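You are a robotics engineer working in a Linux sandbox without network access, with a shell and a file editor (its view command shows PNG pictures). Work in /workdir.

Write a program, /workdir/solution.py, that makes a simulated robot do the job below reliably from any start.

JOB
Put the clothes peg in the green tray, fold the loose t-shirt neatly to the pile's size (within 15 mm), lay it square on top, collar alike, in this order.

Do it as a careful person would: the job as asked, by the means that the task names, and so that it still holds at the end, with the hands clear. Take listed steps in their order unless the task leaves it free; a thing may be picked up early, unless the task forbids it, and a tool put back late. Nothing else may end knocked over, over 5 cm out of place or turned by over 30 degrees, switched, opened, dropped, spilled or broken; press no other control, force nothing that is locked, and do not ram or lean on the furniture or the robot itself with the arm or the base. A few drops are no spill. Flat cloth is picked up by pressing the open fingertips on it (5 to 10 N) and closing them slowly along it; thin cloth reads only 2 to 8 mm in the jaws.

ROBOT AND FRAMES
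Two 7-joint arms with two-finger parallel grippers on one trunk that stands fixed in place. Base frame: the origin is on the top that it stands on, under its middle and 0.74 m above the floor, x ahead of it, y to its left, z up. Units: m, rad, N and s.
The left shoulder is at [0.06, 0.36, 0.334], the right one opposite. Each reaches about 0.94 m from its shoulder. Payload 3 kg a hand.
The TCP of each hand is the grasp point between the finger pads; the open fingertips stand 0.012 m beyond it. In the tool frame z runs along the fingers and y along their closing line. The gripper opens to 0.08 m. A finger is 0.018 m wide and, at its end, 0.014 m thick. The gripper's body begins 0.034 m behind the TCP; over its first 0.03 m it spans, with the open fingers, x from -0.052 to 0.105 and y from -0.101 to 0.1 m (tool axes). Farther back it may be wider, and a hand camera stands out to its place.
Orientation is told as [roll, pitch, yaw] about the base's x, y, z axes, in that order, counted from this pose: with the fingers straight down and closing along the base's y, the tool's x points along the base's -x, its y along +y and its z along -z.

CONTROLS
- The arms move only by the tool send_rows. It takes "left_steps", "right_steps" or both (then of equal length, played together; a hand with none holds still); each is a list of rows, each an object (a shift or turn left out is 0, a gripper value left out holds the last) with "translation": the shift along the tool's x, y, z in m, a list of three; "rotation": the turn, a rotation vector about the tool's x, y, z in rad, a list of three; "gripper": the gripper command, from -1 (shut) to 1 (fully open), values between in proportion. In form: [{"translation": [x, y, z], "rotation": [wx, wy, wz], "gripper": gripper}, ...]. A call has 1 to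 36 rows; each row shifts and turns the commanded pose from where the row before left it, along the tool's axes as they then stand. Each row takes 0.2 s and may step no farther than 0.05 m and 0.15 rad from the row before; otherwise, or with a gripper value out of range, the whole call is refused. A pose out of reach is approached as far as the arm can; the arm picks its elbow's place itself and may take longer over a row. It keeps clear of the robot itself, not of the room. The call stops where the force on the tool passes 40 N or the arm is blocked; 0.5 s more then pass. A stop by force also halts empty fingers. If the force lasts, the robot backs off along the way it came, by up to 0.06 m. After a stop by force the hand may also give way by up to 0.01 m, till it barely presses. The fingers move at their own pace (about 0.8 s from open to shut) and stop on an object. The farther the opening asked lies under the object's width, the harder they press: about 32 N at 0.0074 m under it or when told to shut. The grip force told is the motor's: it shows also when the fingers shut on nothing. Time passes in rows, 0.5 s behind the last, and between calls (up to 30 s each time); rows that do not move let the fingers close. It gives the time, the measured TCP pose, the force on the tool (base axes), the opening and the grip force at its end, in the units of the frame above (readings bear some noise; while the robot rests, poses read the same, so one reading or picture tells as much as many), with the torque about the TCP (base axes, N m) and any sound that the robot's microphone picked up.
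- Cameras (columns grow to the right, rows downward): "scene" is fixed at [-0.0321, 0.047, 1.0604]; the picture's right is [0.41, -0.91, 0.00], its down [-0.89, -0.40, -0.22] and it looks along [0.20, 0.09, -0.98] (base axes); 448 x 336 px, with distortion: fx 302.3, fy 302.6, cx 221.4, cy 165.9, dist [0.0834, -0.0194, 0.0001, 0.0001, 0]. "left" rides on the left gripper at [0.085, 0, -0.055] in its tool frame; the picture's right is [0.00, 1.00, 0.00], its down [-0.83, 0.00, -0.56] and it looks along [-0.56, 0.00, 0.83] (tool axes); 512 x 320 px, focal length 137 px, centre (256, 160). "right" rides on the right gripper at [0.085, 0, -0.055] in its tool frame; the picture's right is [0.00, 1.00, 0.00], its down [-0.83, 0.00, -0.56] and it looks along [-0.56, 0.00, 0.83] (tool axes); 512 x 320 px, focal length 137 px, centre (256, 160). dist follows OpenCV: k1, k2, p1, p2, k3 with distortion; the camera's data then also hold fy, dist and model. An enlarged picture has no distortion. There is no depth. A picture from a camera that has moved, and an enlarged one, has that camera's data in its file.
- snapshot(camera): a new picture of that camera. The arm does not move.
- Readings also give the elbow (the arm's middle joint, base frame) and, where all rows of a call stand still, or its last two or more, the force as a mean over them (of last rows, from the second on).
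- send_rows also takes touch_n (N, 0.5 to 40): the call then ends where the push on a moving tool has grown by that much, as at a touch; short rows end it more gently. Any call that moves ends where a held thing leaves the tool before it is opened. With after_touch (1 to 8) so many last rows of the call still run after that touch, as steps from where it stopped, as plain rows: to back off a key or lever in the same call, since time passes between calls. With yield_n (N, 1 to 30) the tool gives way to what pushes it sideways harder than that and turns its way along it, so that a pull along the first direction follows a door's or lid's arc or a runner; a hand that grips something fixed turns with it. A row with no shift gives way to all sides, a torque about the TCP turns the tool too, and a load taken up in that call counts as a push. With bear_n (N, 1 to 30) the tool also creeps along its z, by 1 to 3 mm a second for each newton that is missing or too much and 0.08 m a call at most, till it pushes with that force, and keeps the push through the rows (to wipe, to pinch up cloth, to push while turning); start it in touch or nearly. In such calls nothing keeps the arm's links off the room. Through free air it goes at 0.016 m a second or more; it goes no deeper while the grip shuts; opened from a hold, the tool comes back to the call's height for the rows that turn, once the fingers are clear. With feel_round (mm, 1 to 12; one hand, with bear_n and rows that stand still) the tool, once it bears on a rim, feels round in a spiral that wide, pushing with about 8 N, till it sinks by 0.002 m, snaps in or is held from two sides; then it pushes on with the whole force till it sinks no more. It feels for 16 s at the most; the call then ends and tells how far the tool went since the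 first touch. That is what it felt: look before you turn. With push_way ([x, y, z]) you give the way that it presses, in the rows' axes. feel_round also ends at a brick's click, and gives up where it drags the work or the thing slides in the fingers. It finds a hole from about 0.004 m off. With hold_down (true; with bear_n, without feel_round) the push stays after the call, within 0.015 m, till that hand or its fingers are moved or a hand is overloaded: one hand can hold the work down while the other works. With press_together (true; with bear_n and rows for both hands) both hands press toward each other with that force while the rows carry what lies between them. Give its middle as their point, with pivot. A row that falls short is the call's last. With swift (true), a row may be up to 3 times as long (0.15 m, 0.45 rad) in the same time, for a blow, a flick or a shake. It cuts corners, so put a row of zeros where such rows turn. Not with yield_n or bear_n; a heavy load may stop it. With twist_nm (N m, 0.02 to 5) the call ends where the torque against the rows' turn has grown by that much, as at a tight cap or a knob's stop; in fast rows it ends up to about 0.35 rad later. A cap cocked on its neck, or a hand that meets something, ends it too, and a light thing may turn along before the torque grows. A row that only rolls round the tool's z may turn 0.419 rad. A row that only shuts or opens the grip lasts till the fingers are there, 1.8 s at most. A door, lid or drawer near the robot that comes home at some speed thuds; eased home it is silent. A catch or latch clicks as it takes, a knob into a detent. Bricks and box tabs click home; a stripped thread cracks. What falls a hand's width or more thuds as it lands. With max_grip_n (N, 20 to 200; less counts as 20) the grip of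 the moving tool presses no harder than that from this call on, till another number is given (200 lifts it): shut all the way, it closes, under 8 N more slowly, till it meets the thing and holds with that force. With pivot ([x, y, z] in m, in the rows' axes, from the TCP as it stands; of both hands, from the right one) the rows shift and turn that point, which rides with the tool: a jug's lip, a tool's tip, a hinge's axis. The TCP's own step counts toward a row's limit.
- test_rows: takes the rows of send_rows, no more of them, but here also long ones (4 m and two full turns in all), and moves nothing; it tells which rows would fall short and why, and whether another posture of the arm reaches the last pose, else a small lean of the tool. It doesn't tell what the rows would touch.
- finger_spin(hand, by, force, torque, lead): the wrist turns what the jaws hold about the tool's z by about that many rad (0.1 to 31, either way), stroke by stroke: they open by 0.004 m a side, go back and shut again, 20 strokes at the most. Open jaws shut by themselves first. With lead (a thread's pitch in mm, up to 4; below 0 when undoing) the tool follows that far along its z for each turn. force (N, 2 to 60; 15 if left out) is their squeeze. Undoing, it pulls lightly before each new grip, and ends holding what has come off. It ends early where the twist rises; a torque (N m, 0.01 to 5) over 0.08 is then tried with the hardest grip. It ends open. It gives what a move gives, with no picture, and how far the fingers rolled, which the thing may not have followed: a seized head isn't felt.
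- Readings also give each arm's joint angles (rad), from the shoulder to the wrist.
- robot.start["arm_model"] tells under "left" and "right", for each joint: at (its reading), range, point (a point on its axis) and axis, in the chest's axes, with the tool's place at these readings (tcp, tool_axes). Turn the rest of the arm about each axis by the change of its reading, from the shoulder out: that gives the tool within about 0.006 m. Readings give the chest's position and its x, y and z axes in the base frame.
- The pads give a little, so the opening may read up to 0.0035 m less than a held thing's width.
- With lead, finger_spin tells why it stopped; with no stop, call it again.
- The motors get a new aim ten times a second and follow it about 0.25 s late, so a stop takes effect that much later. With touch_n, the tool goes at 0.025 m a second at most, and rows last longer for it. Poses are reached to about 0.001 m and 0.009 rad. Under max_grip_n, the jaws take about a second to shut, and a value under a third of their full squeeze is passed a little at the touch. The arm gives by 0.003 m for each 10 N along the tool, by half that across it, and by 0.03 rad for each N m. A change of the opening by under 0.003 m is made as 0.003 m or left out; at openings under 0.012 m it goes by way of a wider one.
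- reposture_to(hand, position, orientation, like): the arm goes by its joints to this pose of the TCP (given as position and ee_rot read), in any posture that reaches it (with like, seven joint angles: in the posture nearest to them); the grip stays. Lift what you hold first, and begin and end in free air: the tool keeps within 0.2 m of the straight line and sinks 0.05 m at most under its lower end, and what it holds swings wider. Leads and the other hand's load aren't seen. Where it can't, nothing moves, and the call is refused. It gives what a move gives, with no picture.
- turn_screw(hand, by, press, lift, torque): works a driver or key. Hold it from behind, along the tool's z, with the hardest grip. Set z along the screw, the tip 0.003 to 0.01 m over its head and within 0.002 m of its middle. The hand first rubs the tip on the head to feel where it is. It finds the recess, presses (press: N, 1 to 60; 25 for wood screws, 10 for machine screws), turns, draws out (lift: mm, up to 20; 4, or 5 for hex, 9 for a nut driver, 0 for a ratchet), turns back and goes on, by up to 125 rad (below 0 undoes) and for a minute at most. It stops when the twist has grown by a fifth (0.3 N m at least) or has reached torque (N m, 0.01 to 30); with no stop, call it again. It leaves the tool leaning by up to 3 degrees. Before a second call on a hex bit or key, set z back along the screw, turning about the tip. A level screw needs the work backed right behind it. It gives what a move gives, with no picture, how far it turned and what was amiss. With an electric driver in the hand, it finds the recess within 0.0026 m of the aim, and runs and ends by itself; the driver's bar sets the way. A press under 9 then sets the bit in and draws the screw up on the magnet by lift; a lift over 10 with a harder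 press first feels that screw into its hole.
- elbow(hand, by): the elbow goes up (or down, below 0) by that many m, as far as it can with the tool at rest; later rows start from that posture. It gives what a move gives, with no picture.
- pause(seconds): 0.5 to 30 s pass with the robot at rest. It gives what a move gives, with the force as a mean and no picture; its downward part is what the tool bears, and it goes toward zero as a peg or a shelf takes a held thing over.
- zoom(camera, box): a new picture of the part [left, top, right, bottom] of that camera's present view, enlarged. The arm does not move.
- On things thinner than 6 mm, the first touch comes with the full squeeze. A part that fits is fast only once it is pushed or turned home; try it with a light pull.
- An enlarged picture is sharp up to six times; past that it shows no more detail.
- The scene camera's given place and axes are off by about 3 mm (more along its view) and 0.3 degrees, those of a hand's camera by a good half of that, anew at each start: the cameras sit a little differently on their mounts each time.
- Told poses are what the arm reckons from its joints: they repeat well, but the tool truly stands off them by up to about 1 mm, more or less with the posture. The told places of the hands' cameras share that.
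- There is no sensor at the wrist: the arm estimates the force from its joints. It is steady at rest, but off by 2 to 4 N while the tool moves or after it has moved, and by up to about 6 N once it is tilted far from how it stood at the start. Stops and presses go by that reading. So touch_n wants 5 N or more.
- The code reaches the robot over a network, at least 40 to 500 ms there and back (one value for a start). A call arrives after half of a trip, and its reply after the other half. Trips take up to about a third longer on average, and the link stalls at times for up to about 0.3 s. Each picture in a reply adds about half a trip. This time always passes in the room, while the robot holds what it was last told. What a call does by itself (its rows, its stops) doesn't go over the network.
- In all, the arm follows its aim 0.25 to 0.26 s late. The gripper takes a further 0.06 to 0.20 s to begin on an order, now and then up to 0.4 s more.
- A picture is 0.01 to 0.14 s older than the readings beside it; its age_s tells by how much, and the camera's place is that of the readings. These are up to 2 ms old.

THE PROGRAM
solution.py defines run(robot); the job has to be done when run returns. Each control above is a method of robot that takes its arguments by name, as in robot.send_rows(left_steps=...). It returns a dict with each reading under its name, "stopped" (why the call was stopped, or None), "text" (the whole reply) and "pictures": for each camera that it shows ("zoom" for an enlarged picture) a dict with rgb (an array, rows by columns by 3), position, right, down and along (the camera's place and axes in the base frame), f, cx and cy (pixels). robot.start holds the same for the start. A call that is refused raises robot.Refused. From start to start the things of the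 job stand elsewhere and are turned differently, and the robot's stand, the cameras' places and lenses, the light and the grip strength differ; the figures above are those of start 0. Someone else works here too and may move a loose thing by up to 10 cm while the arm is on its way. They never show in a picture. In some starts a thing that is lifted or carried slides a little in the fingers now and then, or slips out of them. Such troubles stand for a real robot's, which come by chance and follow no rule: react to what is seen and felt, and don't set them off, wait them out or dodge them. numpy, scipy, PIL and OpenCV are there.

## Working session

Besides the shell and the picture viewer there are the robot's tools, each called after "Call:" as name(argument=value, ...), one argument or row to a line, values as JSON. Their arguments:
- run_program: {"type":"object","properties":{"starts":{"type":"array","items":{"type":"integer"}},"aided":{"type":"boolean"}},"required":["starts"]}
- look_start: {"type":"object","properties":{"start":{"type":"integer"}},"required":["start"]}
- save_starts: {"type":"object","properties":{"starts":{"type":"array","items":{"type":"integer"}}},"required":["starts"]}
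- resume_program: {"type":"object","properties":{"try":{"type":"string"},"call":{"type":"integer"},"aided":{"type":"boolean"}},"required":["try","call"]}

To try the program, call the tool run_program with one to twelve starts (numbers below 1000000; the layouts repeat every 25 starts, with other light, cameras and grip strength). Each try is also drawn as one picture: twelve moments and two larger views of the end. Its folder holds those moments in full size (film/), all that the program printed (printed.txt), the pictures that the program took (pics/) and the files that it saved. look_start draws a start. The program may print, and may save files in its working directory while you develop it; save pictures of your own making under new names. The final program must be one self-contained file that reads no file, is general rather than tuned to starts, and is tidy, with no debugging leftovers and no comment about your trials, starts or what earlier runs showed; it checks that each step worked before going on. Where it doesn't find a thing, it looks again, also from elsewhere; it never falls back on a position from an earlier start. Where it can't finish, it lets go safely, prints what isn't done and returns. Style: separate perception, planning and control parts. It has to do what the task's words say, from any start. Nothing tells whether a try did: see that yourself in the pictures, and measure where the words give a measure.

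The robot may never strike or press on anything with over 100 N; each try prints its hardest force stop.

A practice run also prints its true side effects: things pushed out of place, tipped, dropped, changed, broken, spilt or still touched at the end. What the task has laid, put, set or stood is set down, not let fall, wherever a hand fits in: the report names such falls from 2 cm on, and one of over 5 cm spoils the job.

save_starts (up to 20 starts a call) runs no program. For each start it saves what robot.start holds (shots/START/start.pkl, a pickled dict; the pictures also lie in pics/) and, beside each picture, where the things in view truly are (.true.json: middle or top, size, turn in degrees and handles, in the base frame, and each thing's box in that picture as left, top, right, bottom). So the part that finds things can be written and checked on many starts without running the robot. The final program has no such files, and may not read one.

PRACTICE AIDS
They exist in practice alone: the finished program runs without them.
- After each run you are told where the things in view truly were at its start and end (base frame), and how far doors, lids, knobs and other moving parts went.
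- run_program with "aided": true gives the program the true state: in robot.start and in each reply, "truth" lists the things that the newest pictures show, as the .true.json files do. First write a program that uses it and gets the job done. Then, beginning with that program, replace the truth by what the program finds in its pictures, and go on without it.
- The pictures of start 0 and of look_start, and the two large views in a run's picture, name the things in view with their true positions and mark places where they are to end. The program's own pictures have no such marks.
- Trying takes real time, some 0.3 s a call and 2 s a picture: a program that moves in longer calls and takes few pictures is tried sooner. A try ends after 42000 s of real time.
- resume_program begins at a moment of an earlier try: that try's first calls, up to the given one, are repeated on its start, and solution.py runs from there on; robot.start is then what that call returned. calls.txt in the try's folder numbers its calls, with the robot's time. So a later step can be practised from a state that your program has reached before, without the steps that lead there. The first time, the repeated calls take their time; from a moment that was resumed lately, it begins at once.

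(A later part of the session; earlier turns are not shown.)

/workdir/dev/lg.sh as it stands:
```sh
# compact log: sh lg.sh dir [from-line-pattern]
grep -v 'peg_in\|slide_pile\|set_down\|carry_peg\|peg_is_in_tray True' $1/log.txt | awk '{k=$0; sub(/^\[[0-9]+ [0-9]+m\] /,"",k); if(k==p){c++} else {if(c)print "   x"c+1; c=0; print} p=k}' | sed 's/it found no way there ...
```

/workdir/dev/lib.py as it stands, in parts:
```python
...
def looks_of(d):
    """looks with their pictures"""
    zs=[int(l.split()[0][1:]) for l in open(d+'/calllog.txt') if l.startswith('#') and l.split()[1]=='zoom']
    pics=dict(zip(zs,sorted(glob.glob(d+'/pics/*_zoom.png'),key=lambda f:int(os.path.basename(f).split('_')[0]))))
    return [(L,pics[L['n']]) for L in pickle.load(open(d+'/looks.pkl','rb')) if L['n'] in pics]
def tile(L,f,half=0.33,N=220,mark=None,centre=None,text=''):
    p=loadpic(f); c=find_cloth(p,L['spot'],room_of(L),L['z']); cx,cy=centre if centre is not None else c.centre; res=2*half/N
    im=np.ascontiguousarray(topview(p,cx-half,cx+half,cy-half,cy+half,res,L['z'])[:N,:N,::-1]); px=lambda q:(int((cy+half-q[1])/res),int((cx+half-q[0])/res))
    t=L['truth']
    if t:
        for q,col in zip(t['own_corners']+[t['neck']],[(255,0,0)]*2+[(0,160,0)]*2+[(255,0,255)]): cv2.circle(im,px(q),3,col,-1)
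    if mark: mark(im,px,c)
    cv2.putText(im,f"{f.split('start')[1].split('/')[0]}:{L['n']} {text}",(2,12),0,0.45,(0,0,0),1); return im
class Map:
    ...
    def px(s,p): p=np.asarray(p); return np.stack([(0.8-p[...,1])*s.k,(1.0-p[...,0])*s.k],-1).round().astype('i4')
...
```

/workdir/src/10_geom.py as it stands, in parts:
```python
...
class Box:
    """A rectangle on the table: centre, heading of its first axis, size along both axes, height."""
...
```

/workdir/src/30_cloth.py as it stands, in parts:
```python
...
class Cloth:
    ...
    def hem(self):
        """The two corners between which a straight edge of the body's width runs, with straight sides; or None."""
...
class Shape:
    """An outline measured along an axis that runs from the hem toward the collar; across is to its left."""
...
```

```bash
cd /workdir; for s in 31 25 28; do echo "== $s"; W=150 sh dev/lg.sh runs/049_start$s; done
```

```text
== 31
[12 1m] reposture_to REFUSED 
[27 1m] choose [.015] 1 {L: ([.134, -.008], [.352, .461])}
[34 1m] shut {L: .0101}
[50 2m] C([.269 .073],area .032,print False)
[50 2m] < parking_place Box([.636 .399],138,[.227 .188])
[50 2m] > drag_pile Box([.636 .399],138,[.227 .188]) 
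[50 2m] choose [.06] 1 {L: ([.451, .213], [.611, .374])}
[53 2m] STOPPED send_rows stopped in row 3 (L hand): the force on the tool changed by as much as was asked; 
[59 2m] < see_pile Box([.604 .364],139,[.227 .187])
[59 2m] choose [.06] 1 {L: ([.6, .36], [.639, .401])}
[62 2m] STOPPED send_rows stopped in row 3 (L hand): the force on the tool changed by as much as was asked; 
[67 2m] < see_pile Box([.624 .385],138,[.227 .186])
[67 2m] choose [.06] 1 {L: ([.623, .383], [.638, .401])}
[70 2m] STOPPED send_rows stopped in row 3 (L hand): the force on the tool changed by as much as was asked; 
[75 3m] < see_pile Box([.631 .393],139,[.227 .186])
[79 3m] C([.269 .073],area .032,print False)
[79 3m] > HANG
[79 3m] < rehearsed ((Box([.22 .24],320,[. .]),1),(Box([.24 .26],310,[. .]),1))
[79 3m] choose [.033] 1 {R: ([.278, -.029], [.174, .055])}
[84 5m] shut {R: .0018}
[86 7m] shake [20 4 8 55 30] [19 4 7 55 30] .0017
[90 8m] C([.283 .187],area .061,print True,whole False)
[90 8m] choose [.023] 1 {L: ([.393, .335], [.393, .335])}
[94 10m] shut {L: .0028}
[106 15m] C([.4 .135],area .100,print False) hem ([.405 .347],[.19 .135])
[106 15m] > HEM
[106 15m] < rehearsed ((Box([.215 .013],45,[. .]),1),(Box([ .24 -.012],50,[. .]),1),(Box([.19 .013],40,[. .]),1))
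[106 15m] choose [.011] 1 {L: ([.4, .328], [.1, .099]), R: ([.209, .14], [.301, -.102])}
[111 17m] shut {L: .0013, R: .0022}
[118 23m] < lay_by_hem laid
[124 23m] C([.352 .168],area .140,print False) hem ([.092 .12 ],[ .325 -.088])
[124 23m] flat? True Shape(Box([.206 .015],45,[. .])) neck [.429 . ] sides [.159 .162 .223 .158 .157 .192]
[124 23m] < lay_flat Shape(Box([.206 .015],45,[. .]))
[124 23m] > fold_and_stack Shape(Box([.206 .015],45,[. .])) .012
[124 23m] choose [.007, -.0, .001, .0] 4 {L: ([.109, .128], [.209, .028]), R: ([.283, .382], [.435, .232])}
[127 23m] STOPPED send_rows stopped in row 5 (L hand): the arm was blocked (arm near the other arm); 
[135 24m] C([.352 .168],area .140,print False) hem ([.091 .121],[ .326 -.089])
[135 24m] choose [.008] 1 {L: ([.109, .128], [.209, .028]), R: ([.283, .382], [.435, .232])}
[140 25m] shut {L: .0025, R: .0019}
[150 29m] C([.378 .135],area .104,print False)
[150 29m] shape Shape(Box([.206 .015],45,[. .])) neck [421 8] ends [ -3 -10 -15 -18 8] [411 422 409 411 410] edges [ 70 77 82 85 87 90 93 98 102] [-16
[150 29m] truth [[4, -165], [-1, 0], [312, 29], [308, -139], [411, 8]] rect [[-19, 61], [4, -165], [371, -164], [394, 100]] .038 .7
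[150 29m] choose [.03] 1 {L: ([.325, -.078], [.229, .018]), R: ([.548, .119], [.442, .224])}
[155 30m] shut {L: .0025, R: .0032}
[165 32m] C([.354 .157],area .073,print False)
[165 32m] shape Shape(Box([.206 .015],45,[. .])) neck [417 5] ends [-11 -13 -16 -19 34] [410 417 405 408 404] edges [64 71 75 79 82 85 89 93 97] [-84 
[165 32m] truth [[8, -14], [-1, 0], [309, 24], [317, -70], [408, 4]] rect [[-20, 54], [-5, -86], [402, -95], [391, 95]] .035 .5
[165 32m] < strip_fault .003
[165 32m] choose [.01] 1 {L: ([.158, .055], [.438, .357]), R: ([.267, -.046], [.547, .257])}
[170 35m] shut {L: .0017, R: .0017}
[176 38m] reposture_to REFUSED 
[180 39m] C([.418 .228],area .038,print False)
[180 39m] shape Shape(Box([ .204 -.005],47,[. .])) neck [428 8] ends [218 214 209 207 204] [418 432 417 418 416] edges [ 0 0 0 0 83 86 90 95 99] [ 0 0
[180 39m] truth [[398, -5], [335, 76], [323, 27], [332, -64], [421, 7]] rect [[207, 82], [222, -90], [416, -92], [405, 98]] .046 .27
[180 39m] < package_fault .003
[184 39m] < see_pile Box([.631 .394],139,[.227 .186])
[184 39m] < stacking_place Box([.631 .394],139,[.227 .188])
[184 39m] > drag_pile Box([.631 .394],139,[.227 .188]) 
[184 39m] choose [.008] 1 {L: ([.296, .2], [.761, .403]), R: ([.417, .103], [.641, .264])}
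[189 43m] shut {L: .0061, R: .0086}
[199 49m] final [[71, 89], [38, -59], [23, -21], [32, 83], [108, -5]] rect [[102, 103], [-101, 88], [-100, -88], [95, -94]] .089 .28
[199 49m] < stack_fault .010
[199 49m] < fold_and_stack True
[201 49m] choose [.026] 1 {L: ([.714, .482], [.552, .318])}
[210 50m] < see_pile Box([.481 .213],146,[.247 .201])
[210 50m] END
== 25
[12 0m] reposture_to REFUSED 
[26 1m] choose [.016] 1 {L: ([.099, -.007], [.377, .419])}
[33 1m] shut {L: .01}
[48 1m] C([.269 .146],area .031,print False)
[48 1m] < parking_place Box([.652 .284],132,[.226 .187])
[48 1m] > drag_pile Box([.652 .284],132,[.226 .187]) 
[48 1m] choose [.06] 1 {L: ([.526, .221], [.655, .286])}
[52 1m] STOPPED send_rows stopped in row 3 (L hand): the force on the tool changed by as much as was asked; 
[57 2m] < see_pile Box([.614 .265],127,[.227 .188])
[57 2m] choose [.06] 1 {L: ([.61, .263], [.655, .286])}
[60 2m] STOPPED send_rows stopped in row 3 (L hand): the force on the tool changed by as much as was asked; 
[65 2m] < see_pile Box([.639 .278],130,[.228 .186])
[65 2m] choose [.06] 1 {L: ([.637, .277], [.654, .286])}
[68 2m] STOPPED send_rows stopped in row 3 (L hand): the force on the tool changed by as much as was asked; 
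[73 2m] < see_pile Box([.647 .281],132,[.228 .185])
[77 2m] C([.269 .146],area .031,print False)
[77 2m] > HANG
[77 2m] < rehearsed ((Box([.22 .22],310,[. .]),1),(Box([ .4 -.04],120,[. .]),-1))
[77 2m] choose [.044] 1 {R: ([.229, .052], [.175, .034])}
[82 4m] shut {R: .0014}
[84 6m] shake [21 6 9 55 30] [21 5 8 55 30] .0014
[88 7m] C([.317 .135],area .060,print True,whole False)
[88 7m] choose [.02] 1 {L: ([.487, .202], [.487, .202])}
[92 9m] shut {L: .0019}
[104 14m] C([.4 .045],area .080,print True)
[104 14m] > SPREAD
[104 14m] choose [.012] 1 {L: ([.283, .118], [.586, .057]), R: ([.585, .079], [.317, -.169])}
[109 15m] shut {L: .0027, R: .0037}
[116 22m] < spread_by spread
[122 23m] C([.368 .038],area .058,print False)
[122 23m] > HANG
[122 23m] choose [.023] 1 {R: ([.3, -.159], [.175, .034])}
[127 26m] shut {R: .0071}
[129 28m] shake [22 44 40 13 28] [22 44 40 13 29] .0036
[133 30m] C([.201 .087],area .027,print False,whole False)
[133 30m] choose [.019] 1 {L: ([.296, .155], [.296, .155])}
[137 32m] shut {L: .0034}
[149 37m] C([.352 .051],area .093,print False) hem ([.612 .085],[.337 .26 ])
[149 37m] > HEM
[149 37m] < rehearsed ((Box([ .178 -.012],40,[. .]),1),(Box([ .203 -.025],45,[. .]),1),(Box([.153 .013],35,[. .]),1))
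[149 38m] choose [.002, .008] 2 {L: ([.592, .085], [.088, .061]), R: ([.346, .243], [.289, -.14])}
[155 39m] shut {L: .0027, R: .0029}
[162 45m] < lay_by_hem laid
[168 45m] C([.345 .112],area .136,print False)
[168 45m] > HANG
[168 45m] choose [.027] 1 {R: ([.317, -.124], [.175, .034])}
[173 46m] shut {R: .0029}
[175 47m] shake [24 10 12 56 34] [24 8 12 56 34] .0027
[179 49m] C([.297 .151],area .063,print False,whole False)
[179 49m] choose [.022] 1 {L: ([.443, .28], [.443, .28])}
[183 51m] shut {L: .0}
[187 52m] shut {L: .0041}
[199 56m] C([.378 .055],area .091,print False)
[199 56m] > SPREAD
[199 56m] choose [.022] 1 {L: ([.394, .259], [.624, .089]), R: ([.263, -.186], [.279, -.2])}
[204 57m] shut {L: .0026, R: .0031}
[210 61m] < spread_by spread
[216 61m] C([.331 .077],area .109,print False) hem ([.331 .296],[.102 .095])
[216 61m] > HEM
[216 61m] choose [-.013, .008] 2 {L: ([.325, .278], [.088, .061]), R: ([.121, .098], [.289, -.14])}
[221 63m] shut {L: .0012, R: .0}
[225 69m] shut {R: .0037}
[230 76m] Traceback (most recent call last):
 File "solution.py", line 2093, in run
 try: experiment(job)
 ~~~~~~~~~~^^^^^
 File "solution.py", line 2097, in experiment
 def experiment(job): job.do()
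 ~~~~~~^^
 File "solution.py", line 1677, in do
 if self.attempt(self.fold_and_stack, self.lay_flat(), tolerance):
 ~~~~~~~~~~~~~^^
 File "solution.py", line 2046, in g
 try: r=f(*a,**k)
 ~^^^^^^^^
 File "solution.py", line 1937, in lay_flat
 done.append(self.attempt(self.lay_by_hem, hem, cloth.shows_print))
 ~~~~~~~~~~~~^^^^^^^^^^^^^^^^^^^^^^^^^^^^^^^^^^^^^^^^^
 File "solution.py", line 1685, in attempt
 return step(*arguments)
 File "solution.py", line 2046, in g
 try: r=f(*a,**k)
 ~^^^^^^^^
 File "solution.py", line 1923, in lay_by_hem
 self.hands.lay(move, route)
 ~~~~~~~~~~~~~~^^^^^^^^^^^^^
 File "solution.py", line 1603, in lay
 self.let_go(move, route)
 ~~~~~~~~~~~^^^^^^^^^^^^^
 File "solution.py", line 1573, in let_go
 self.play({hand: [path[-2]] for hand, path in route.items()}, step=.015)
 ~~~~~~~~~^^^^^^^^^^^^^^^^^^^^^^^^^^^^^^^^^^^^^^^^^^^^^^^^^^^^^^^^^^^^^^^^
 File "solution.py", line 1448, in play
 reply = self.send({hand: rows[hand][first:last] for hand in rows}, **options)
 File "solution.py", line 1416, in send
 return self.call("send_rows", **{hand + "_steps": rows[hand] for hand in rows}, **options)
 ~~~~~~~~~^^^^^^^^^^^^^^^^^^^^^^^^^^^^^^^^^^^^^^^^^^^^^^^^^^^^^^^^^^^^^^^^^^^^^^^^^^
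 File "solution.py", line 1407, in call
 reply = getattr(self.robot, control)(**arguments)
 File "solution.py", line 2015, in call
 if time.time()-T0>60*CAP: raise TimeoutError
 ^^^^^^^^^^^^^^^^^^
TimeoutError

== 28
[26 1m] choose [.02] 1 {R: ([.148, -.009], [.332, .395])}
[33 1m] shut {R: .0103}
[49 2m] C([.228 .103],area .031,print False)
[49 2m] < parking_place Box([.567 .266],126,[.226 .188])
[49 2m] > drag_pile Box([.567 .266],126,[.226 .188]) 
[52 2m] C([.228 .103],area .031,print False)
[52 2m] > HANG
[52 2m] < rehearsed ((Box([.22 .24],300,[. .]),1),(Box([.2 .22],310,[. .]),1),(Box([.22 .24],300,[. .]),-1))
[52 2m] choose [.033] 1 {R: ([.268, .008], [.191, -.081])}
[57 4m] shut {R: .0016}
[58 5m] STOPPED send_rows stopped in row 15 (R hand): the held thing L the tool; 
[58 5m] ! hang_and_spread what was carried did not get to its place
[64 6m] C([.285 .142],area .027,print False)
[64 6m] > HANG
[64 6m] choose [.045] 1 {R: ([.326, .05], [.191, -.081])}
[69 8m] shut {R: .0031}
[71 10m] shake [46 43 18 20 16] [47 42 17 20 16] .0029
[75 13m] C([.2 .025],area .039,print False,whole False)
[75 13m] choose [.019] 1 {L: ([.262, .162], [.262, .162])}
[79 15m] shut {L: .0031}
[91 22m] C([.326 .06 ],area .102,print True)
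[91 22m] > SPREAD
[91 22m] choose [.016] 1 {L: ([.573, .058], [.595, .041]), R: ([.145, .161], [.205, -.184])}
[97 23m] shut {L: .0034, R: .0025}
[103 29m] < spread_by spread
[109 29m] C([.316 .082],area .103,print False) hem ([.373 .287],[.104 .163])
[109 29m] > HEM
[109 30m] < rehearsed ((Box([.19 .225],310,[. .]),1),(Box([.19 .225],310,[. .]),-1),(Box([.215 .225],290,[. .]),1))
[109 30m] choose [.008, .002, .005, .01] 4 {L: ([.362, .271], [.286, .332]), R: ([.124, .161], [.068, .149])}
[114 32m] shut {L: .0029, R: .0022}
[120 36m] < lay_by_hem laid
[126 36m] C([.321 .071],area .139,print False) hem ([.291 .327],[.065 .123])
[126 36m] flat? True Shape(Box([.18 .23],-47,[. .])) neck [.421 .001] sides [.155 .152 .189 .159 .161 .206]
[126 36m] < lay_flat Shape(Box([.18 .23],-47,[. .]))
[126 36m] > fold_and_stack Shape(Box([.18 .23],-47,[. .])) .012
[126 36m] choose [.003, .018] 2 {L: ([.524, .12], [.409, .013]), R: ([.298, .314], [.202, .224])}
[132 37m] shut {L: .0025, R: .002}
[143 40m] C([.297 .053],area .114,print False)
[143 40m] shape Shape(Box([.18 .23],-47,[. .])) neck [420 4] ends [-10 -7 -4 -4 -2] [423 419 419 419 418] edges [ 96 98 99 101 100 100 100 101 100] [-
[143 40m] truth [[4, -153], [16, 34], [357, 49], [289, -186], [423, -12]] rect [[367, -182], [414, 93], [5, 98], [2, -152]] .041 .76
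[143 40m] choose [-.007, .015] 2 {L: ([.258, -.129], [.4, .005]), R: ([.081, .125], [.193, .23])}
[149 42m] shut {L: .0067, R: .0027}
[160 45m] C([.336 .081],area .071,print False)
[160 45m] shape Shape(Box([.18 .23],-47,[. .])) neck [418 -7] ends [153 -10 -5 3 6] [417 409 416 419 415] edges [100 100 101 102 100 99 97 97 93] [-49
[160 45m] truth [[0, 4], [21, 40], [354, 44], [291, -12], [416, -22]] rect [[409, -92], [414, 86], [12, 102], [-9, -37]] .041 .49
[160 45m] < strip_fault .006
[160 45m] choose [.006, -.008, .009] 3 {L: ([.265, .285], [.51, -.013]), R: ([.151, .191], [.395, -.107])}
[165 48m] shut {L: .0014, R: .0}
[169 49m] shut {R: .0041}
[175 52m] reposture_to REFUSED 
[179 52m] C([.386 .007],area .037,print False)
[179 52m] shape Shape(Box([.2 .247],-51,[. .])) neck [414 -21] ends [211 209 198 193 208] [416 411 403 412 390] edges [ 0 0 0 0 64 75 85 89 90] [ 0 0 
[179 52m] truth [[403, 5], [348, 55], [351, 31], [297, -37], [407, -20]] rect [[223, -109], [411, -90], [388, 86], [199, 64]] .059 .26
[179 52m] < package_fault .006
[182 52m] < see_pile Box([.567 .267],127,[.227 .188])
[182 52m] < stacking_place Box([.567 .267],127,[.226 .188])
[182 52m] > drag_pile Box([.567 .267],127,[.226 .188]) 
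[182 52m] choose [.022] 1 {L: ([.379, .124], [.697, .248]), R: ([.269, .011], [.547, .137])}
[187 55m] shut {L: .0034, R: .0079}
[197 62m] final [[91, 45], [-12, -104], [43, -34], [4, 41], [103, 7]] rect [[-105, 91], [-140, -72], [80, -100], [108, 86]] .08 .31
[197 62m] < stack_fault .029
[197 62m] < fold_and_stack False
[197 62m] > take_off_pile 
[197 62m] choose [.053] 1 {R: ([.483, .279], [.486, -.025])}
[202 63m] shut {R: .0029}
[204 65m] shake [22 17 28 41 50] [21 17 28 41 50] .0027
[215 69m] C([.42 .064],area .028,print False)
[215 69m] < parking_place Box([.567 .266],126,[.226 .188])
[215 69m] > drag_pile Box([.567 .266],126,[.226 .188]) 
[219 69m] C([.416 .068],area .027,print False)
[219 69m] > HANG
[219 70m] < rehearsed ((Box([.22 .24],300,[. .]),1),(Box([.2 .22],310,[. .]),1),(Box([.22 .24],300,[. .]),-1))
[219 70m] choose [.035] 1 {R: ([.429, -.032], [.191, -.081])}
[224 73m] shut {R: .0058}
[226 75m] shake [45 28 17 39 31] [45 27 17 38 30] .0029
[226 75m] Traceback (most recent call last):
 File "solution.py", line 2093, in run
 try: experiment(job)
 ~~~~~~~~~~^^^^^
 File "solution.py", line 2097, in experiment
 def experiment(job): job.do()
 ~~~~~~^^
 File "solution.py", line 1677, in do
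 if self.attempt(self.fold_and_stack, self.lay_flat(), tolerance):
 ~~~~~~~~~~~~~^^
 File "solution.py", line 2046, in g
 try: r=f(*a,**k)
 ~^^^^^^^^
 File "solution.py", line 1943, in lay_flat
 done, held = [], self.attempt(self.hang_and_spread, cloth)
 ~~~~~~~~~~~~^^^^^^^^^^^^^^^^^^^^^^^^^^^^^
 File "solution.py", line 1685, in attempt
 return step(*arguments)
 File "solution.py", line 2046, in g
 try: r=f(*a,**k)
 ~^^^^^^^^
 File "solution.py", line 1886, in hang_and_spread
 holder = self.hang(hang_move(hand, pinch_pose(corner, turn=turn), frames[hand]) for corner in corners
 for hand in frames for turn in turns if self.room.ease(hand, corner.point) > -.06)
 File "solution.py", line 1869, in hang
 self.hands.carry({holder: path[2:-2]}, move.step)
 ~~~~~~~~~~~~~~~~^^^^^^^^^^^^^^^^^^^^^^^^^^^^^^^^^
 File "solution.py", line 1560, in carry
 if not self.play(paths, step=step) or not all(self.holds(hand) for hand in paths):
 ~~~~~~~~~^^^^^^^^^^^^^^^^^^
 File "solution.py", line 1448, in play
 reply = self.send({hand: rows[hand][first:last] for hand in rows}, **options)
 File "solution.py", line 1416, in send
 return self.call("send_rows", **{hand + "_steps": rows[hand] for hand in rows}, **options)
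 ~~~~~~~~~^^^^^^^^^^^^^^^^^^^^^^^^^^^^^^^^^^^^^^^^^^^^^^^^^^^^^^^^^^^^^^^^^^^^^^^^^^
 File "solution.py", line 1407, in call
 reply = getattr(self.robot, control)(**arguments)
 File "solution.py", line 2015, in call
 if time.time()-T0>60*CAP: raise TimeoutError
 ^^^^^^^^^^^^^^^^^^
TimeoutError
```

```bash
cd /workdir; cat dev/hooks.py dev/lib.py
```

```text
# ---- dev hooks
import os, sys, time, pickle, traceback, copy
CAP=75; LOG=open('log.txt','w'); CALLS=open('calllog.txt','w'); T0=time.time(); STATE={'n':0,'truth':None,'looks':[]}
np.set_printoptions(precision=3,suppress=True,linewidth=200)
def startno(): return int(os.getcwd().split('start')[-1].split('_')[0])
def log(*a):
    for f in (LOG,CALLS): print(f"[{STATE['n']} {(time.time()-T0)/60:.0f}m]",*a,file=f,flush=True)
def truth_of(r,name):
    return [t for t in (r.get('truth') or []) if isinstance(t,dict) and t.get('name')==name]
class LogRobot:
    def __init__(s,r): s.r=r; s.start=r.start; s.Refused=r.Refused; s.t=time.process_time()
    def __getattr__(s,name):
        def call(**k):
            if time.time()-T0>60*CAP: raise TimeoutError
            t=time.time(); cpu=time.process_time()-s.t
            try: r=getattr(s.r,name)(**k)
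            except s.r.Refused as e:
                log(f'{name} REFUSED {str(e)[:200]}'); s.t=time.process_time(); raise
            STATE['n']+=1; s.t=time.process_time(); n=len(k.get('left_steps') or k.get('right_steps') or [])
            w=lambda *a:print(*a,file=CALLS,flush=True)
            w(f'#{STATE["n"]} {name} {k.get("hand") or k.get("camera") or n} cpu {cpu:.1f} real {time.time()-t:.1f}s t={r.get("time_s")}')
            if r.get('stopped'): log('STOPPED',name,r['stopped'])
            if 'left_position' in r:
                for h in HANDS:
                    if h==k.get('hand') or h+'_steps' in k: w(f'    {h} p={r.get(h+"_position")} rot={r.get(h+"_ee_rot")} F={r.get(h+"_force")} w={r.get(h+"_gripper_width")} g={r.get(h+"_grasp_force")} J={r[h+"_joint angles"]}')
            extra=[l for l in r['text'].split('\n') if l and not l.startswith(('left_','right_','time_s','chest','left joints','right joints','taken','stops so far')) and 'times; it has' not in l]
            if extra: w('    TEXT',' | '.join(extra)[:400])
            for c in truth_of(r,'orange t-shirt')[:1]:
                STATE['truth']=c
                if name=='zoom': w('    TRUTH',c)
            return r
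        return call
def brief(x):
    if isinstance(x,Box): return f'Box({x.centre},{math.degrees(x.angle):.0f},{x.size})'
    if isinstance(x,Cloth): return f'Cloth({x.centre},area {x.size:.3f},print {x.shows_print},whole {x.whole})'
    if isinstance(x,Shape): return f'Shape({brief(x.frame)})'
    if isinstance(x,Corner): return f'Corner({x.point},{x.angle:.1f})'
    if isinstance(x,(list,tuple)): return '('+','.join(map(brief,x[:4]))+')'
    if isinstance(x,dict) or callable(x) or isinstance(x,(Job,Hands,Room)) or hasattr(x,'__next__'): return ''
    if isinstance(x,Move): return 'Move'
    return f'{x:.3f}' if isinstance(x,float) else str(x)
def traced(f,enter=True):
    def g(*a,**k):
        if enter: log('>',f.__name__,*map(brief,a))
        try: r=f(*a,**k)
        except Trouble as e: log('!',f.__name__,e); raise
        if r is not None or not enter: log('<',f.__name__,brief(r))
        return r
    return g
for _n in 'carry_peg drag_pile hang_and_spread spread_by lay_by_hem fold_and_stack take_off_pile'.split(): setattr(Job,_n,traced(getattr(Job,_n)))
for _n in 'see_pile peg_is_in_tray peg_in lay_flat'.split(): setattr(Job,_n,traced(getattr(Job,_n),False))
Hands.set_down=traced(Hands.set_down); Workplace.rehearsed=traced(Workplace.rehearsed,False)
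for _n in 'parking_place stacking_place strip_fault package_fault stack_fault'.split(): globals()[_n]=traced(globals()[_n],False)
_find_cloth=find_cloth
def find_cloth(picture,spot,room,z=0.004):
    c=_find_cloth(picture,spot,room,z); job=STATE['job']
    STATE['looks'].append(dict(n=STATE['n'],spot=spot,z=z,truth=STATE['truth'],boxes={k:vars(getattr(room,k)).copy() for k in ('table','pile','pile_home','tray')},others=[vars(b) for b in room.others],work_spot=job.work_spot,stage=sys._getframe(2).f_code.co_name))
    pickle.dump(STATE['looks'],open('looks.pkl','wb')); log('cloth',brief(c),'hem',c and brief(c.hem()))
    return c
_flat=lies_flat
def lies_flat(s,t):
    r=_flat(s,t); log('flat?',r,brief(s),'neck',np.array(s.neck()),'sides',np.array([[sd*s.edge(sd,*p).mean() for p in ((0.03,0.1),(0.1,0.2),(0.27,0.34))] for sd in (1,-1)]).ravel()); return r
_route=ArmPlanner.route; _choose=ArmPlanner.choose
def why(s,joints,route):
    sp=s.rehearse(joints,{h:cut(p[None],steps_needed(route.values(),0.07,0.35)) for h,p in route.items()})[0]
    names=['wall','foot','pole','obase','base','low','under','limit']
    for t,n in zip(s.room.things(),['pile','tray']+['sign']*9): names+=[n]*(1+(t.height>0.08))
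    names=[h[0]+'.'+n for h in [h for h in joints if h not in route]+list(route) if h in route for n in names+['reach']]+['arms']
    at=np.cumsum(steps_needed(route.values(),0.07,0.35))
    return ' '.join(f'{names[i]}@{np.searchsorted(at,sp[:,i].argmin())+1}/{len(at)}:{sp[:,i].min():.3f}' for i in np.argsort(sp.min(0))[:2] if sp[:,i].min()<0.008)
def _r(s,joints,*a,**k):
    r=_route(s,joints,*a,**k); STATE.setdefault('sp',[]).append(round(r[1],3))
    if r[1]<0.008: print('    route',sys._getframe(1).f_code.co_name,why(s,joints,r[0]),file=CALLS)
    return r
def _c(s,*a,**k):
    STATE['sp']=[]
    try: r=_choose(s,*a,**k)
    except Trouble: log('choose FAILED',STATE['sp']); raise
    log('choose',STATE['sp'][-6:],len(STATE['sp']),{h:(p[1,:2].round(3).tolist(),p[-2,:2].round(3).tolist()) for h,p in r[1].items()}); return r
ArmPlanner.route=_r; ArmPlanner.choose=_c
_shut=Hands.shut
def _s(s,hands):
    r=_shut(s,hands); log('shut',{h:s.opening(h) for h in hands}); return r
Hands.shut=_s
def restore(job,path,n):
    L=[l for l in pickle.load(open(path+'/looks.pkl','rb')) if l['n']<=n][-1]; b={k:Box(**v) for k,v in L['boxes'].items()}
    room=job.planner.room=Room(b['table'],b['pile_home'],b['tray'],[Box(**v) for v in L['others']]); room.pile=b['pile']
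    job.work_spot=L['work_spot']; job.shirt_spot=L['spot']; STATE['n']=n
def run(robot):
    if 'arm_model' not in robot.start: robot.start['arm_model']=pickle.load(open(f'/workdir/shots/{startno()%25}/start.pkl','rb'))['arm_model']
    robot=LogRobot(robot); job=STATE['job']=Job(robot)
    try: experiment(job)
    except (Trouble,robot.Refused) as e: log('GAVE UP',e); print('Not done',job.undone,e)
    except Exception: log(traceback.format_exc()); print('CRASH'); return
    job.finish(); log('END')
def experiment(job): job.do()
_move=Hands.move
def _m(s,paths,slack,**k):
    try: return _move(s,paths,slack,**k)
    except NoRoom:
        P={h:np.array([s.pose(h),*p]) for h,p in paths.items()}; c=steps_needed(P.values(),0.07,0.35)
        sp=s.planner.rehearse(s.joints(),{h:cut(p[None],c) for h,p in P.items()})[0]; log('NOROOM',sp.min(0),sp.argmin(0),P); raise
Hands.move=_m
_transit=ArmPlanner.transit
def _t(s,joints,goals,barred,least):
    r=_transit(s,joints,goals,barred,least)
    if r is None:
        log('TRANSIT',least,{h:s.arms[h].pose_at(q) for h,q in joints.items()},{h:s.arms[h].pose_at(q) for h,q in goals.items()},len(barred)); pickle.dump((joints,goals),open('transit.pkl','wb'))
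    return r
ArmPlanner.transit=_t
def measure(shape,tag):
    n=shape.neck(); mm=lambda a:(np.array(a)*1000).round().astype(int)
    log(tag,brief(shape),'neck',mm(n),'ends',mm(shape.end(-1,-0.07,0.07)[::2]),mm(shape.end(1,-0.07,0.07)[::2]),'edges',mm(shape.edge(1,0.02,n[0]-0.04)),mm(shape.edge(-1,0.02,n[0]-0.04)))
    t=STATE['truth']
    if t: log('  truth',mm(shape.frame.local(np.array(t['own_corners']+[t['neck']])[:,:2])).tolist(),'rect',mm(shape.frame.local(np.array(t['corners'])[:,:2])).tolist(),t['top_z'],t['lies_open'])
def on_pile(job,pile):
    pic=job.hands.look(pile.centre,0.18); t=STATE['truth']; mm=lambda a:(np.array(a)*1000).round().astype(int)
    if t: log('  final',mm(pile.local(np.array(t['own_corners']+[t['neck']])[:,:2])).tolist(),'rect',mm(pile.local(np.array(t['corners'])[:,:2])).tolist(),t['top_z'],t['lies_open'])
_see=Job.fold
def _ss(s,*a):
    r=_see(s,*a)
    try: measure(r,'shape')
    except Exception as e: log('measure',e)
    return r
Job.fold=_ss
_shake=Hands.shake
def _sh(s,hand):
    z=lambda:(np.array(STATE['truth']['own_corners']+[STATE['truth']['neck']])[:,2]*100).round().astype(int) if STATE['truth'] else None
    a=z(); _shake(s,hand); log('shake',a,z(),s.opening(hand))
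Hands.shake=_sh
_sf=stack_fault
def stack_fault(pic,pile):
    t=STATE['truth']; mm=lambda a:(np.array(a)*1000).round().astype(int); STATE['looks'].append({**STATE['looks'][-1],'n':STATE['n'],'truth':t,'stage':'stack','spot':pile.centre,'z':0.056,'boxes':{**STATE['looks'][-1]['boxes'],'pile':vars(pile).copy()}}); pickle.dump(STATE['looks'],open('looks.pkl','wb'))
    if t: log('  final',mm(pile.local(np.array(t['own_corners']+[t['neck']])[:,:2])).tolist(),'rect',mm(pile.local(np.array(t['corners'])[:,:2])).tolist(),t['top_z'],t['lies_open'])
    return _sf(pic,pile)
def peek(job,hand,spot,offset,z,yaw,r=0.08):
    p=pose(np.array(spot)+offset,z,yaw); job.hands.rise(); job.hands.go_to({OTHER[hand]:job.planner.park(OTHER[hand],np.array(spot)),hand:job.planner.arms[hand].posture(p)})
    return job.hands.picture(hand,np.array(spot),r)
def use_true_room(job):
    sys.path.insert(0,'/workdir/dev'); from truthroom import truth_room
    r=truth_room(startno()); a=heading(r['along'])
    table=Box(r['along']*(r['s0']+r['s1'])/2+r['back']*(r['front_t']+r['back_t']+0.015)/2,a,(r['s1']-r['s0'],r['back_t']+0.015-r['front_t']))
    job.planner.room=Room(table,Box(r['pile']['centre'][:2],math.radians(r['pile']['yaw']+90),(0.229,0.189),0.042),Box(r['tray']['centre'][:2],math.radians(r['tray']['yaw']),(0.13,0.10),0.028),[Box(r['sign'],a,(0.21,0.117),0.134)])
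    job.work_spot=job.shirt_spot=np.array(r['heap']['centre'][:2])
import sys,time,glob,os; sys.path.insert(0,'/workdir/dev')
exec(''.join(open(f).read() for f in sorted(glob.glob('/workdir/src/[1-7]0_*.py'))))
from util import topview,loadpic,grid,pickle,json
from truthroom import truth_room
np.set_printoptions(precision=3,suppress=True,linewidth=200)
def true_room(n):
    r=truth_room(n); a=heading(r['along'])
    table=Box(r['along']*(r['s0']+r['s1'])/2+r['back']*(r['front_t']+r['back_t']+0.015)/2,a,(r['s1']-r['s0'],r['back_t']+0.015-r['front_t']))
    return Room(table,Box(r['pile']['centre'][:2],math.radians(r['pile']['yaw']+90),(0.229,0.189),0.042),Box(r['tray']['centre'][:2],math.radians(r['tray']['yaw']),(0.13,0.10),0.028),[Box(r['sign'],a,(0.21,0.117),0.134)])
def load_arms(n):
    m=pickle.load(open(f'/workdir/shots/{n%25}/start.pkl','rb'))['arm_model']
    return {h:Arm(h,m[h],np.array([0,0,0.334])) for h in HANDS}
def room_of(L):
    b={k:Box(**v) for k,v in L['boxes'].items()}; room=Room(b['table'],b['pile_home'],b['tray'],[Box(**v) for v in L['others']]); room.pile=b['pile']; return room
def looks_of(d):
    """looks with their pictures"""
    zs=[int(l.split()[0][1:]) for l in open(d+'/calllog.txt') if l.startswith('#') and l.split()[1]=='zoom']
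    pics=dict(zip(zs,sorted(glob.glob(d+'/pics/*_zoom.png'),key=lambda f:int(os.path.basename(f).split('_')[0]))))
    return [(L,pics[L['n']]) for L in pickle.load(open(d+'/looks.pkl','rb')) if L['n'] in pics]
def tile(L,f,half=0.33,N=220,mark=None,centre=None,text=''):
    p=loadpic(f); c=find_cloth(p,L['spot'],room_of(L),L['z']); cx,cy=centre if centre is not None else c.centre; res=2*half/N
    im=np.ascontiguousarray(topview(p,cx-half,cx+half,cy-half,cy+half,res,L['z'])[:N,:N,::-1]); px=lambda q:(int((cy+half-q[1])/res),int((cx+half-q[0])/res))
    t=L['truth']
    if t:
        for q,col in zip(t['own_corners']+[t['neck']],[(255,0,0)]*2+[(0,160,0)]*2+[(255,0,255)]): cv2.circle(im,px(q),3,col,-1)
    if mark: mark(im,px,c)
    cv2.putText(im,f"{f.split('start')[1].split('/')[0]}:{L['n']} {text}",(2,12),0,0.45,(0,0,0),1); return im
class Map:
    def __init__(s,room,text,k=280):
        s.k=k; s.im=np.full((int(1.15*k),int(1.6*k),3),120,'u1'); s.poly(room.table.corners(),(235,235,235),True)
        for b,c in [(room.pile_home,(0,120,255)),(room.tray,(0,160,0))]+[(o,(60,60,60)) for o in room.others]: s.poly(b.corners(),c)
        s.dot(room.pile_home.world([0.1,0]),0.01,(0,120,255))
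        for p,r in [(POST_FOOT,POST_RADIUS)]+[(b,BASE_RADIUS) for b in SHOULDER.values()]: s.dot(p,r,(0,0,0))
        cv2.putText(s.im,text,(3,15),0,0.5,(0,0,255),1)
    def px(s,p): p=np.asarray(p); return np.stack([(0.8-p[...,1])*s.k,(1.0-p[...,0])*s.k],-1).round().astype('i4')
    def poly(s,p,c,fill=False): cv2.fillPoly(s.im,[s.px(p)],c) if fill else cv2.polylines(s.im,[s.px(p)],True,c,1)
    def dot(s,p,r,c): cv2.circle(s.im,tuple(map(int,s.px(p))),max(1,int(r*s.k)),c,-1)
    def shirt(s,f,c,E=None): E=SHIRT_EDGE[:8] if E is None else E; s.poly(f.world(np.r_[E,E[::-1]*[1,-1]]),c)
exec('def why'+open('/workdir/dev/hooks.py').read().split('def why')[1].split('def _r(')[0])
def parked_room(n):
    room=true_room(n); room.pile=moved(room.pile,parking_spot(room,no_cloth)); return room
def tell(P,move,part=slice(None)):
    paths,slack=move.in_full(); r,sp=P.route({},{h:p[part] for h,p in paths.items()},slack[part],move.twist); return f'{sp:.3f} '+why(P,{},r)
```

```bash
cd /workdir; cat > dev/lg2.sh <<'EOF'
# very compact log
W=170 sh dev/lg.sh $1 | sed '/Traceback/,$d' | grep -v 'choose \[\|rehearsed\|see_pile\|drag_pile\|parking_place\|as much as was asked\|REFUSED\|  x[0-9]\|shape Shape\|< lay_flat\|> fold_and\|< spread_by\|whole False\|stacking_place' | sed 's/^\[\([0-9]*\) [0-9]*m\]/\1/; s/C(\[[^]]*\],area /C(/; s/,print False//; s/,print True/,P/; s/hem (.*/hem/; s/shut {\(.*\)}/{\1}/; s/shake \[[^]]*\]/z/; s/Shape(Box([^)]*))//; s/STOPPED send_rows stopped in//' | tr '\n' '|' | sed 's/  */ /g'; echo
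EOF
for s in 27 29 32 33 35 37 48; do echo "== $s"; sh dev/lg2.sh runs/049_start$s; done
```

```text
== 27
35 {L: .0104}|51 C(.032)|72 C(.031)|72 > HANG|77 {R: .0019}|79 z [20 5 8 56 32] .0019|83 C(.055,P)|87 {L: .0026}|87 ! hang_and_spread there is no room for the arms to make a move|88 STOPPED reposture_to stopped (L hand): the force on the tool passed its limit at 56 N (the readings are from after the stop); |97 C(.013)|97 > HANG|97 choose FAILED [-.062, -.068, -.062, -.068]|97 ! hang_and_spread there is no room for the arms to make a move|102 C(.037,P)|102 > HANG|102 choose FAILED [-.028, -.052, -.043, -.062, -.032, -.062, -.028, -.052, -.043, -.052, -.067, -.067]|102 ! hang_and_spread there is no room for the arms to make a move|107 C(.038,P)|107 > HANG|107 choose FAILED [-.062, -.029, -.059, -.044, -.062, -.066, -.046, -.053, -.062, -.028, -.056, -.047]|107 ! hang_and_spread there is no room for the arms to make a move|112 C(.038,P)|112 > HANG|112 choose FAILED [-.046, -.057, -.067, -.067, -.028, -.062, -.046, -.051, -.067, -.061]|112 ! hang_and_spread there is no room for the arms to make a move|117 C(.038,P)|117 > HANG|117 choose FAILED [-.053, -.047, -.062, -.07, -.046, -.06, -.052, -.029, -.052, -.048, -.067, -.034]|117 ! hang_and_spread there is no room for the arms to make a move|122 C(.038,P)|122 > HANG|122 choose FAILED [-.044, -.059, -.07, -.057, -.055, -.046, -.028, -.062, -.045, -.058, -.067, -.067]|122 ! hang_and_spread there is no room for the arms to make a move|127 C(.038,P)|127 > HANG|127 choose FAILED [-.062, -.041, -.066, -.067, -.046, -.053, -.062, -.028, -.062, -.042, -.066, -.034]|127 ! hang_and_spread there is no room for the arms to make a move|132 C(.038,P)|132 > HANG|132 choose FAILED [-.067, -.062, -.057, -.046, -.028, -.043, -.043, -.053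, -.067, -.061]|132 ! hang_and_spread there is no room for the arms to make a move|137 C(.038,P)|137 > HANG|137 choose FAILED [-.06, -.067, -.046, -.056, -.062, -.029, -.057, -.043, -.066, -.067]|137 ! hang_and_spread there is no room for the arms to make a move|142 C(.038,P)|142 > HANG|142 choose FAILED [-.07, -.058, -.054, -.046, -.028, -.052, -.046, -.052, -.034, -.059]|142 ! hang_and_spread there is no room for the arms to make a move|147 C(.038,P)|147 > HANG|147 choose FAILED [-.062, -.066, -.046, -.055, -.062, -.028, -.062, -.042, -.066, -.066]|147 ! hang_and_spread there is no room for the arms to make a move|152 C(.038,P)|152 > HANG|152 choose FAILED [-.056, -.046, -.029, -.052, -.044, -.056, -.066, -.067, -.055, -.046, -.029, -.038]|152 ! hang_and_spread there is no room for the arms to make a move|157 C(.038,P)|157 > HANG|157 choose FAILED [-.046, -.057, -.052, -.028, -.051, -.045, -.059, -.067, -.046, -.054, -.052, -.029]|157 ! hang_and_spread there is no room for the arms to make a move|162 C(.038,P)|162 > HANG|162 choose FAILED [-.029, -.062, -.047, -.053, -.067, -.06, -.055, -.046, -.029, -.062, -.046, -.061]|162 ! hang_and_spread there is no room for the arms to make a move|167 C(.038,P)|167 > HANG|167 choose FAILED [-.062, -.028, -.059, -.046, -.066, -.066, -.046, -.056, -.052, -.029, -.057, -.046]|167 ! hang_and_spread there is no room for the arms to make a move|172 C(.038,P)|172 > HANG|172 choose FAILED [-.047, -.056, -.067, -.067, -.065, -.046, -.029, -.038, -.045, -.056, -.066, -.062]|172 ! hang_and_spread there is no room for the arms to make a move|177 C(.038,P)|177 > HANG|177 choose FAILED [-.052, -.045, -.067, -.066, -.046, -.053, -.052, -.028, -.062, -.043, -.066, -.067]|177 ! hang_and_spread there is no room for the arms to make a move|182 C(.038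,P)|182 > HANG|182 choose FAILED [-.044, -.057, -.066, -.066, -.053, -.046, -.028, -.044, -.047, -.057, -.066, -.062]|182 ! hang_and_spread there is no room for the arms to make a move|187 C(.038,P)|187 > HANG|187 choose FAILED [-.053, -.043, -.067, -.07, -.046, -.053, -.052, -.028, -.062, -.043, -.066, -.066]|187 ! hang_and_spread there is no room for the arms to make a move|189 ! lay_flat the t-shirt could not be laid flat|189 GAVE UP the t-shirt could not be laid flat|200 END|
== 29
32 {R: .0102}|46 C(.032)|49 C(.031)|49 > HANG|54 {L: .0033}|56 z [19 14 29 42 55] .0033|64 {R: .0017}|76 C(.090) hem|76 > HEM|82 {L: .0017, R: .002}|89 < lay_by_hem laid|95 C(.124,P) hem|95 > HEM| x12|112 {L: .0026, R: .0036}|119 < lay_by_hem turned|126 C(.127) hem|126 > HEM|131 {L: .0, R: .002}|135 {L: .0033}|141 < lay_by_hem laid|147 C(.123)|147 > HANG|152 {L: .0017}|154 z [53 32 9 19 12] .0017|162 {R: .003}|174 C(.105) hem|174 > HEM|174 choose FAILED [-.007, -.016, -.015, -.012]|179 {L: .0023, R: .0017}|185 < lay_by_hem turned|191 C(.128)|191 > HANG|196 {L: .003}|198 z [ 8 23 57 10 34] .003|206 {R: .002}|218 C(.100,P)|218 > SPREAD|223 {L: .0079, R: .0026}|
== 32
28 choose FAILED [-.017, -.021, -.009, -.017, -.014, -.049, -.016, -.019, -.018, -.008, -.015, -.021]|30 C(.031)|37 {L: .0102}|53 {L: .0101}|69 C(.032)|72 C(.031)|72 > HANG|77 {R: .0014}|79 z [40 23 17 40 28] .0014|83 C(.023)|87 {L: .0027}|100 C(.078)|100 > SPREAD|105 {L: .0032, R: .0029}|118 C(.101,P) hem|118 > HEM|123 {L: .0027, R: .0034}|129 < lay_by_hem laid|135 C(.091) hem|135 flat? False neck [.335 .003] sides [.149 .142 .081 .153 .149 .063]|135 > HEM|140 {L: .0, R: .0042}|144 {L: .0034}|150 < lay_by_hem laid|156 C(.100) hem|156 flat? False neck [.35 .002] sides [.149 .143 .106 .153 .159 .119]|156 > SPREAD|161 {L: .003, R: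 .0018}|173 C(.099) hem|173 > HEM|178 {L: .0019, R: .003}|184 < lay_by_hem laid|190 C(.117,P) hem|190 > HEM|195 {L: .0018, R: .0019}|202 < lay_by_hem laid|208 C(.112)|208 > HANG|213 {R: .0}| x2|217 ! hang_and_spread the fingers got no hold of the shirt|224 C(.112)|224 > HANG|229 {R: .0}|233 {R: .0038}|235 z [38 54 25 16 19] .0038|
== 33
35 {L: .0102}|51 C(.032)|54 C(.032)|54 > HANG|59 {R: .0022}|61 z [42 26 20 41 33] .0019|69 {L: .0018}|81 C(.079,P)|81 > SPREAD|86 {L: .0019, R: .007}|98 C(.056)|98 > HANG|103 {R: .0075}|105 z [39 22 17 42 29] .0032|113 {L: .0034}|125 C(.080)|125 > SPREAD|130 {L: .0021, R: .0021}|142 C(.101,P)|142 > HANG|147 {R: .0029}|149 z [ 6 23 58 9 33] .0029|157 {L: .003}|169 C(.107)|169 > SPREAD|174 {L: .0019, R: .003}|186 C(.110) hem|186 > HEM|191 {L: .0025, R: .0018}|197 < lay_by_hem laid|203 C(.143,P) hem|203 > HEM|208 {L: .0019, R: .0025}|215 < lay_by_hem laid|221 C(.140) hem|221 flat? True neck [ .439 -. ] sides [.15 .152 .17 .154 .159 .221]|226 {L: .003, R: .0022}|
== 35
35 {L: .0102}|51 C(.032)|54 C(.032)|54 > HANG|59 {R: .0}|63 {R: .0034}|65 z [40 24 19 56 34] .0031|73 {L: .0024}|85 C(.085,P)|85 > SPREAD|90 {L: .0, R: .0024}|94 {L: .0031}|106 C(.074)|106 > HANG|111 {R: .0031}|113 z [23 7 10 57 33] .0027|121 {L: .0027}|133 C(.108) hem|133 > HEM|138 {L: .002, R: .0031}|145 < lay_by_hem laid|151 C(.137) hem|151 flat? True neck [.431 . ] sides [.159 .16 .189 .158 .158 .181]|156 {L: .002, R: .0034}|166 C(.112)|166 truth [[2, -163], [0, 31], [355, 50], [356, -138], [418, 9]] rect [[-8, 86], [2, -163], [365, -183], [402, 114]] .03 .74|171 {L: .0, R: .0}|175 {L: .0034, R: .0034}|185 C(.072)|185 truth [[3, -10], [-1, 21], [359, 48], [350, -44], [417, -10]] rect [[-7, 75], [-4, -76], [417, -78], [403, 95]] .038 .49|185 < strip_fault .013|185 ! fold_and_stack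 the sides were not folded in neatly|190 C(.074)|193 C(.073)|193 > HANG|198 {R: .0017}|200 z [15 9 22 42 49] .0017|
== 37
33 {L: .01}|48 C(.032)|77 C(.032)|77 > HANG|82 {R: .0026}|84 z [41 24 17 42 30] .0022|92 {L: .0023}|104 C(.075,P)|104 > SPREAD|109 {L: .0, R: .0072}|113 {L: .0035}|125 C(.053)|125 > HANG|130 {R: .0016}|132 z [ 7 22 56 8 31] .0014|140 {L: .0034}|152 C(.101)|152 > SPREAD|157 {L: .0029, R: .003}|169 C(.110) hem|169 > HEM|174 {L: .0, R: .0021}|178 {L: .0036}|184 < lay_by_hem laid|190 C(.139,P) hem|190 > HEM|190 choose FAILED [-.013, -.011, -.073, -.009]|195 {L: .0034, R: .0025}|201 < lay_by_hem turned|207 C(.127) hem|207 > HEM|212 {L: .0023, R: .0018}|218 < lay_by_hem laid|224 C(.138) hem|224 flat? True neck [ .432 -. ] sides [.159 .16 .177 .16 .161 .192]|229 {L: .0029, R: .0032}|
== 48
 x2|35 {R: .0104}|50 C(.032)|54 C(.032)|54 > HANG|60 {L: .0}|64 {L: .0039}|66 z [39 23 18 57 34] .0034|70 TRANSIT .0 {L: array([ .546, .027, .22 , -.078, .208, -2.431]), R: array([ .373, -.172, .305, -.006, .248, -.853])} {R: array([ .469, -.013, .13 , -.315, .565, 2|71 TRANSIT -.004 {L: array([ .547, .026, .221, -.076, .208, -2.431]), R: array([ .372, -.242, .306, . , .251, -.853])} {R: array([ .469, -.013, .13 , -.315, .565, 2|71 TRANSIT -.012 {L: array([ .547, .026, .221, -.076, .208, -2.431]), R: array([ .372, -.242, .306, . , .251, -.853])} {R: array([ .469, -.013, .13 , -.315, .565, 2| x2|72 TRANSIT -.02 {L: array([ .547, .027, .22 , -.076, .208, -2.431]), R: array([ .435, -.219, .3 , -.006, .001, -.485])} {R: array([ .469, -.013, .13 , -.315, .565, |72 ! hang_and_spread the arms found no free way|82 C(.040)|82 > HANG|87 {L: .0031}|89 z [14 31 51 14 34] .0029|97 {R: .0021}|109 C(.089)|109 > SPREAD|114 {L: .0029, R: .0031}|126 C(.105) hem|126 > HEM|131 {L: .0, R: .0034}|135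 {L: .0029}|141 < lay_by_hem laid|147 C(.128,P) hem|147 > HEM|152 {L: .0016, R: .0021}|158 < lay_by_hem laid|164 C(.134) hem|164 flat? False neck [.431 .006] sides [.147 .146 .177 .154 .161 .195]|164 > SPREAD|169 {L: .0034, R: .0}|173 {R: .0039}|188 C(.133) hem|188 > HEM|193 {L: .0034, R: .0013}|194 row 2 (R hand): the held thing L the tool; |194 ! lay_by_hem what was carried did not get to its place|203 C(.137) hem|203 > HEM|208 {L: .0049, R: .0031}|
```

```bash
cd /workdir/dev; cat > tl.py <<'EOF'
# tiles of all whole looks: python3 tl.py run start start ...
from lib import *
run=sys.argv[1]; N=int(os.environ.get('N',180)); W=int(os.environ.get('W',10)); T=[]
for s in sys.argv[2:]:
    s,*rng=s.split(':'); lo,hi=(map(int,rng) if rng else (0,9999))
    last=None
    for L,f in looks_of(f'/workdir/runs/{run}_start{s}'):
        if L['stage'] in ('make_room','move_peg') or not lo<=L['n']<=hi: continue
        if os.environ.get('ST') and L['stage'] not in os.environ['ST'].split(): continue
        def mark(im,px,c):
            h=c and c.whole and c.hem()
            if h: cv2.line(im,px(h[0]),px(h[1]),(0,0,0),1)
        try: T.append(tile(L,f,N=N,mark=mark,half=float(os.environ.get('H',0.33)),centre=L['spot'] if L['stage']=='stack' else None))
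        except Exception as e: print(s,L['n'],e)
T+=[np.zeros_like(T[0])]*(-len(T)%W)
cv2.imwrite('/tmp/t.png',np.vstack([np.hstack(T[i:i+W]) for i in range(0,len(T),W)]))
EOF
ST=lay_flat python3 tl.py 049 25 28 29 32 33 35 37 48
```

```text
(no output)
```

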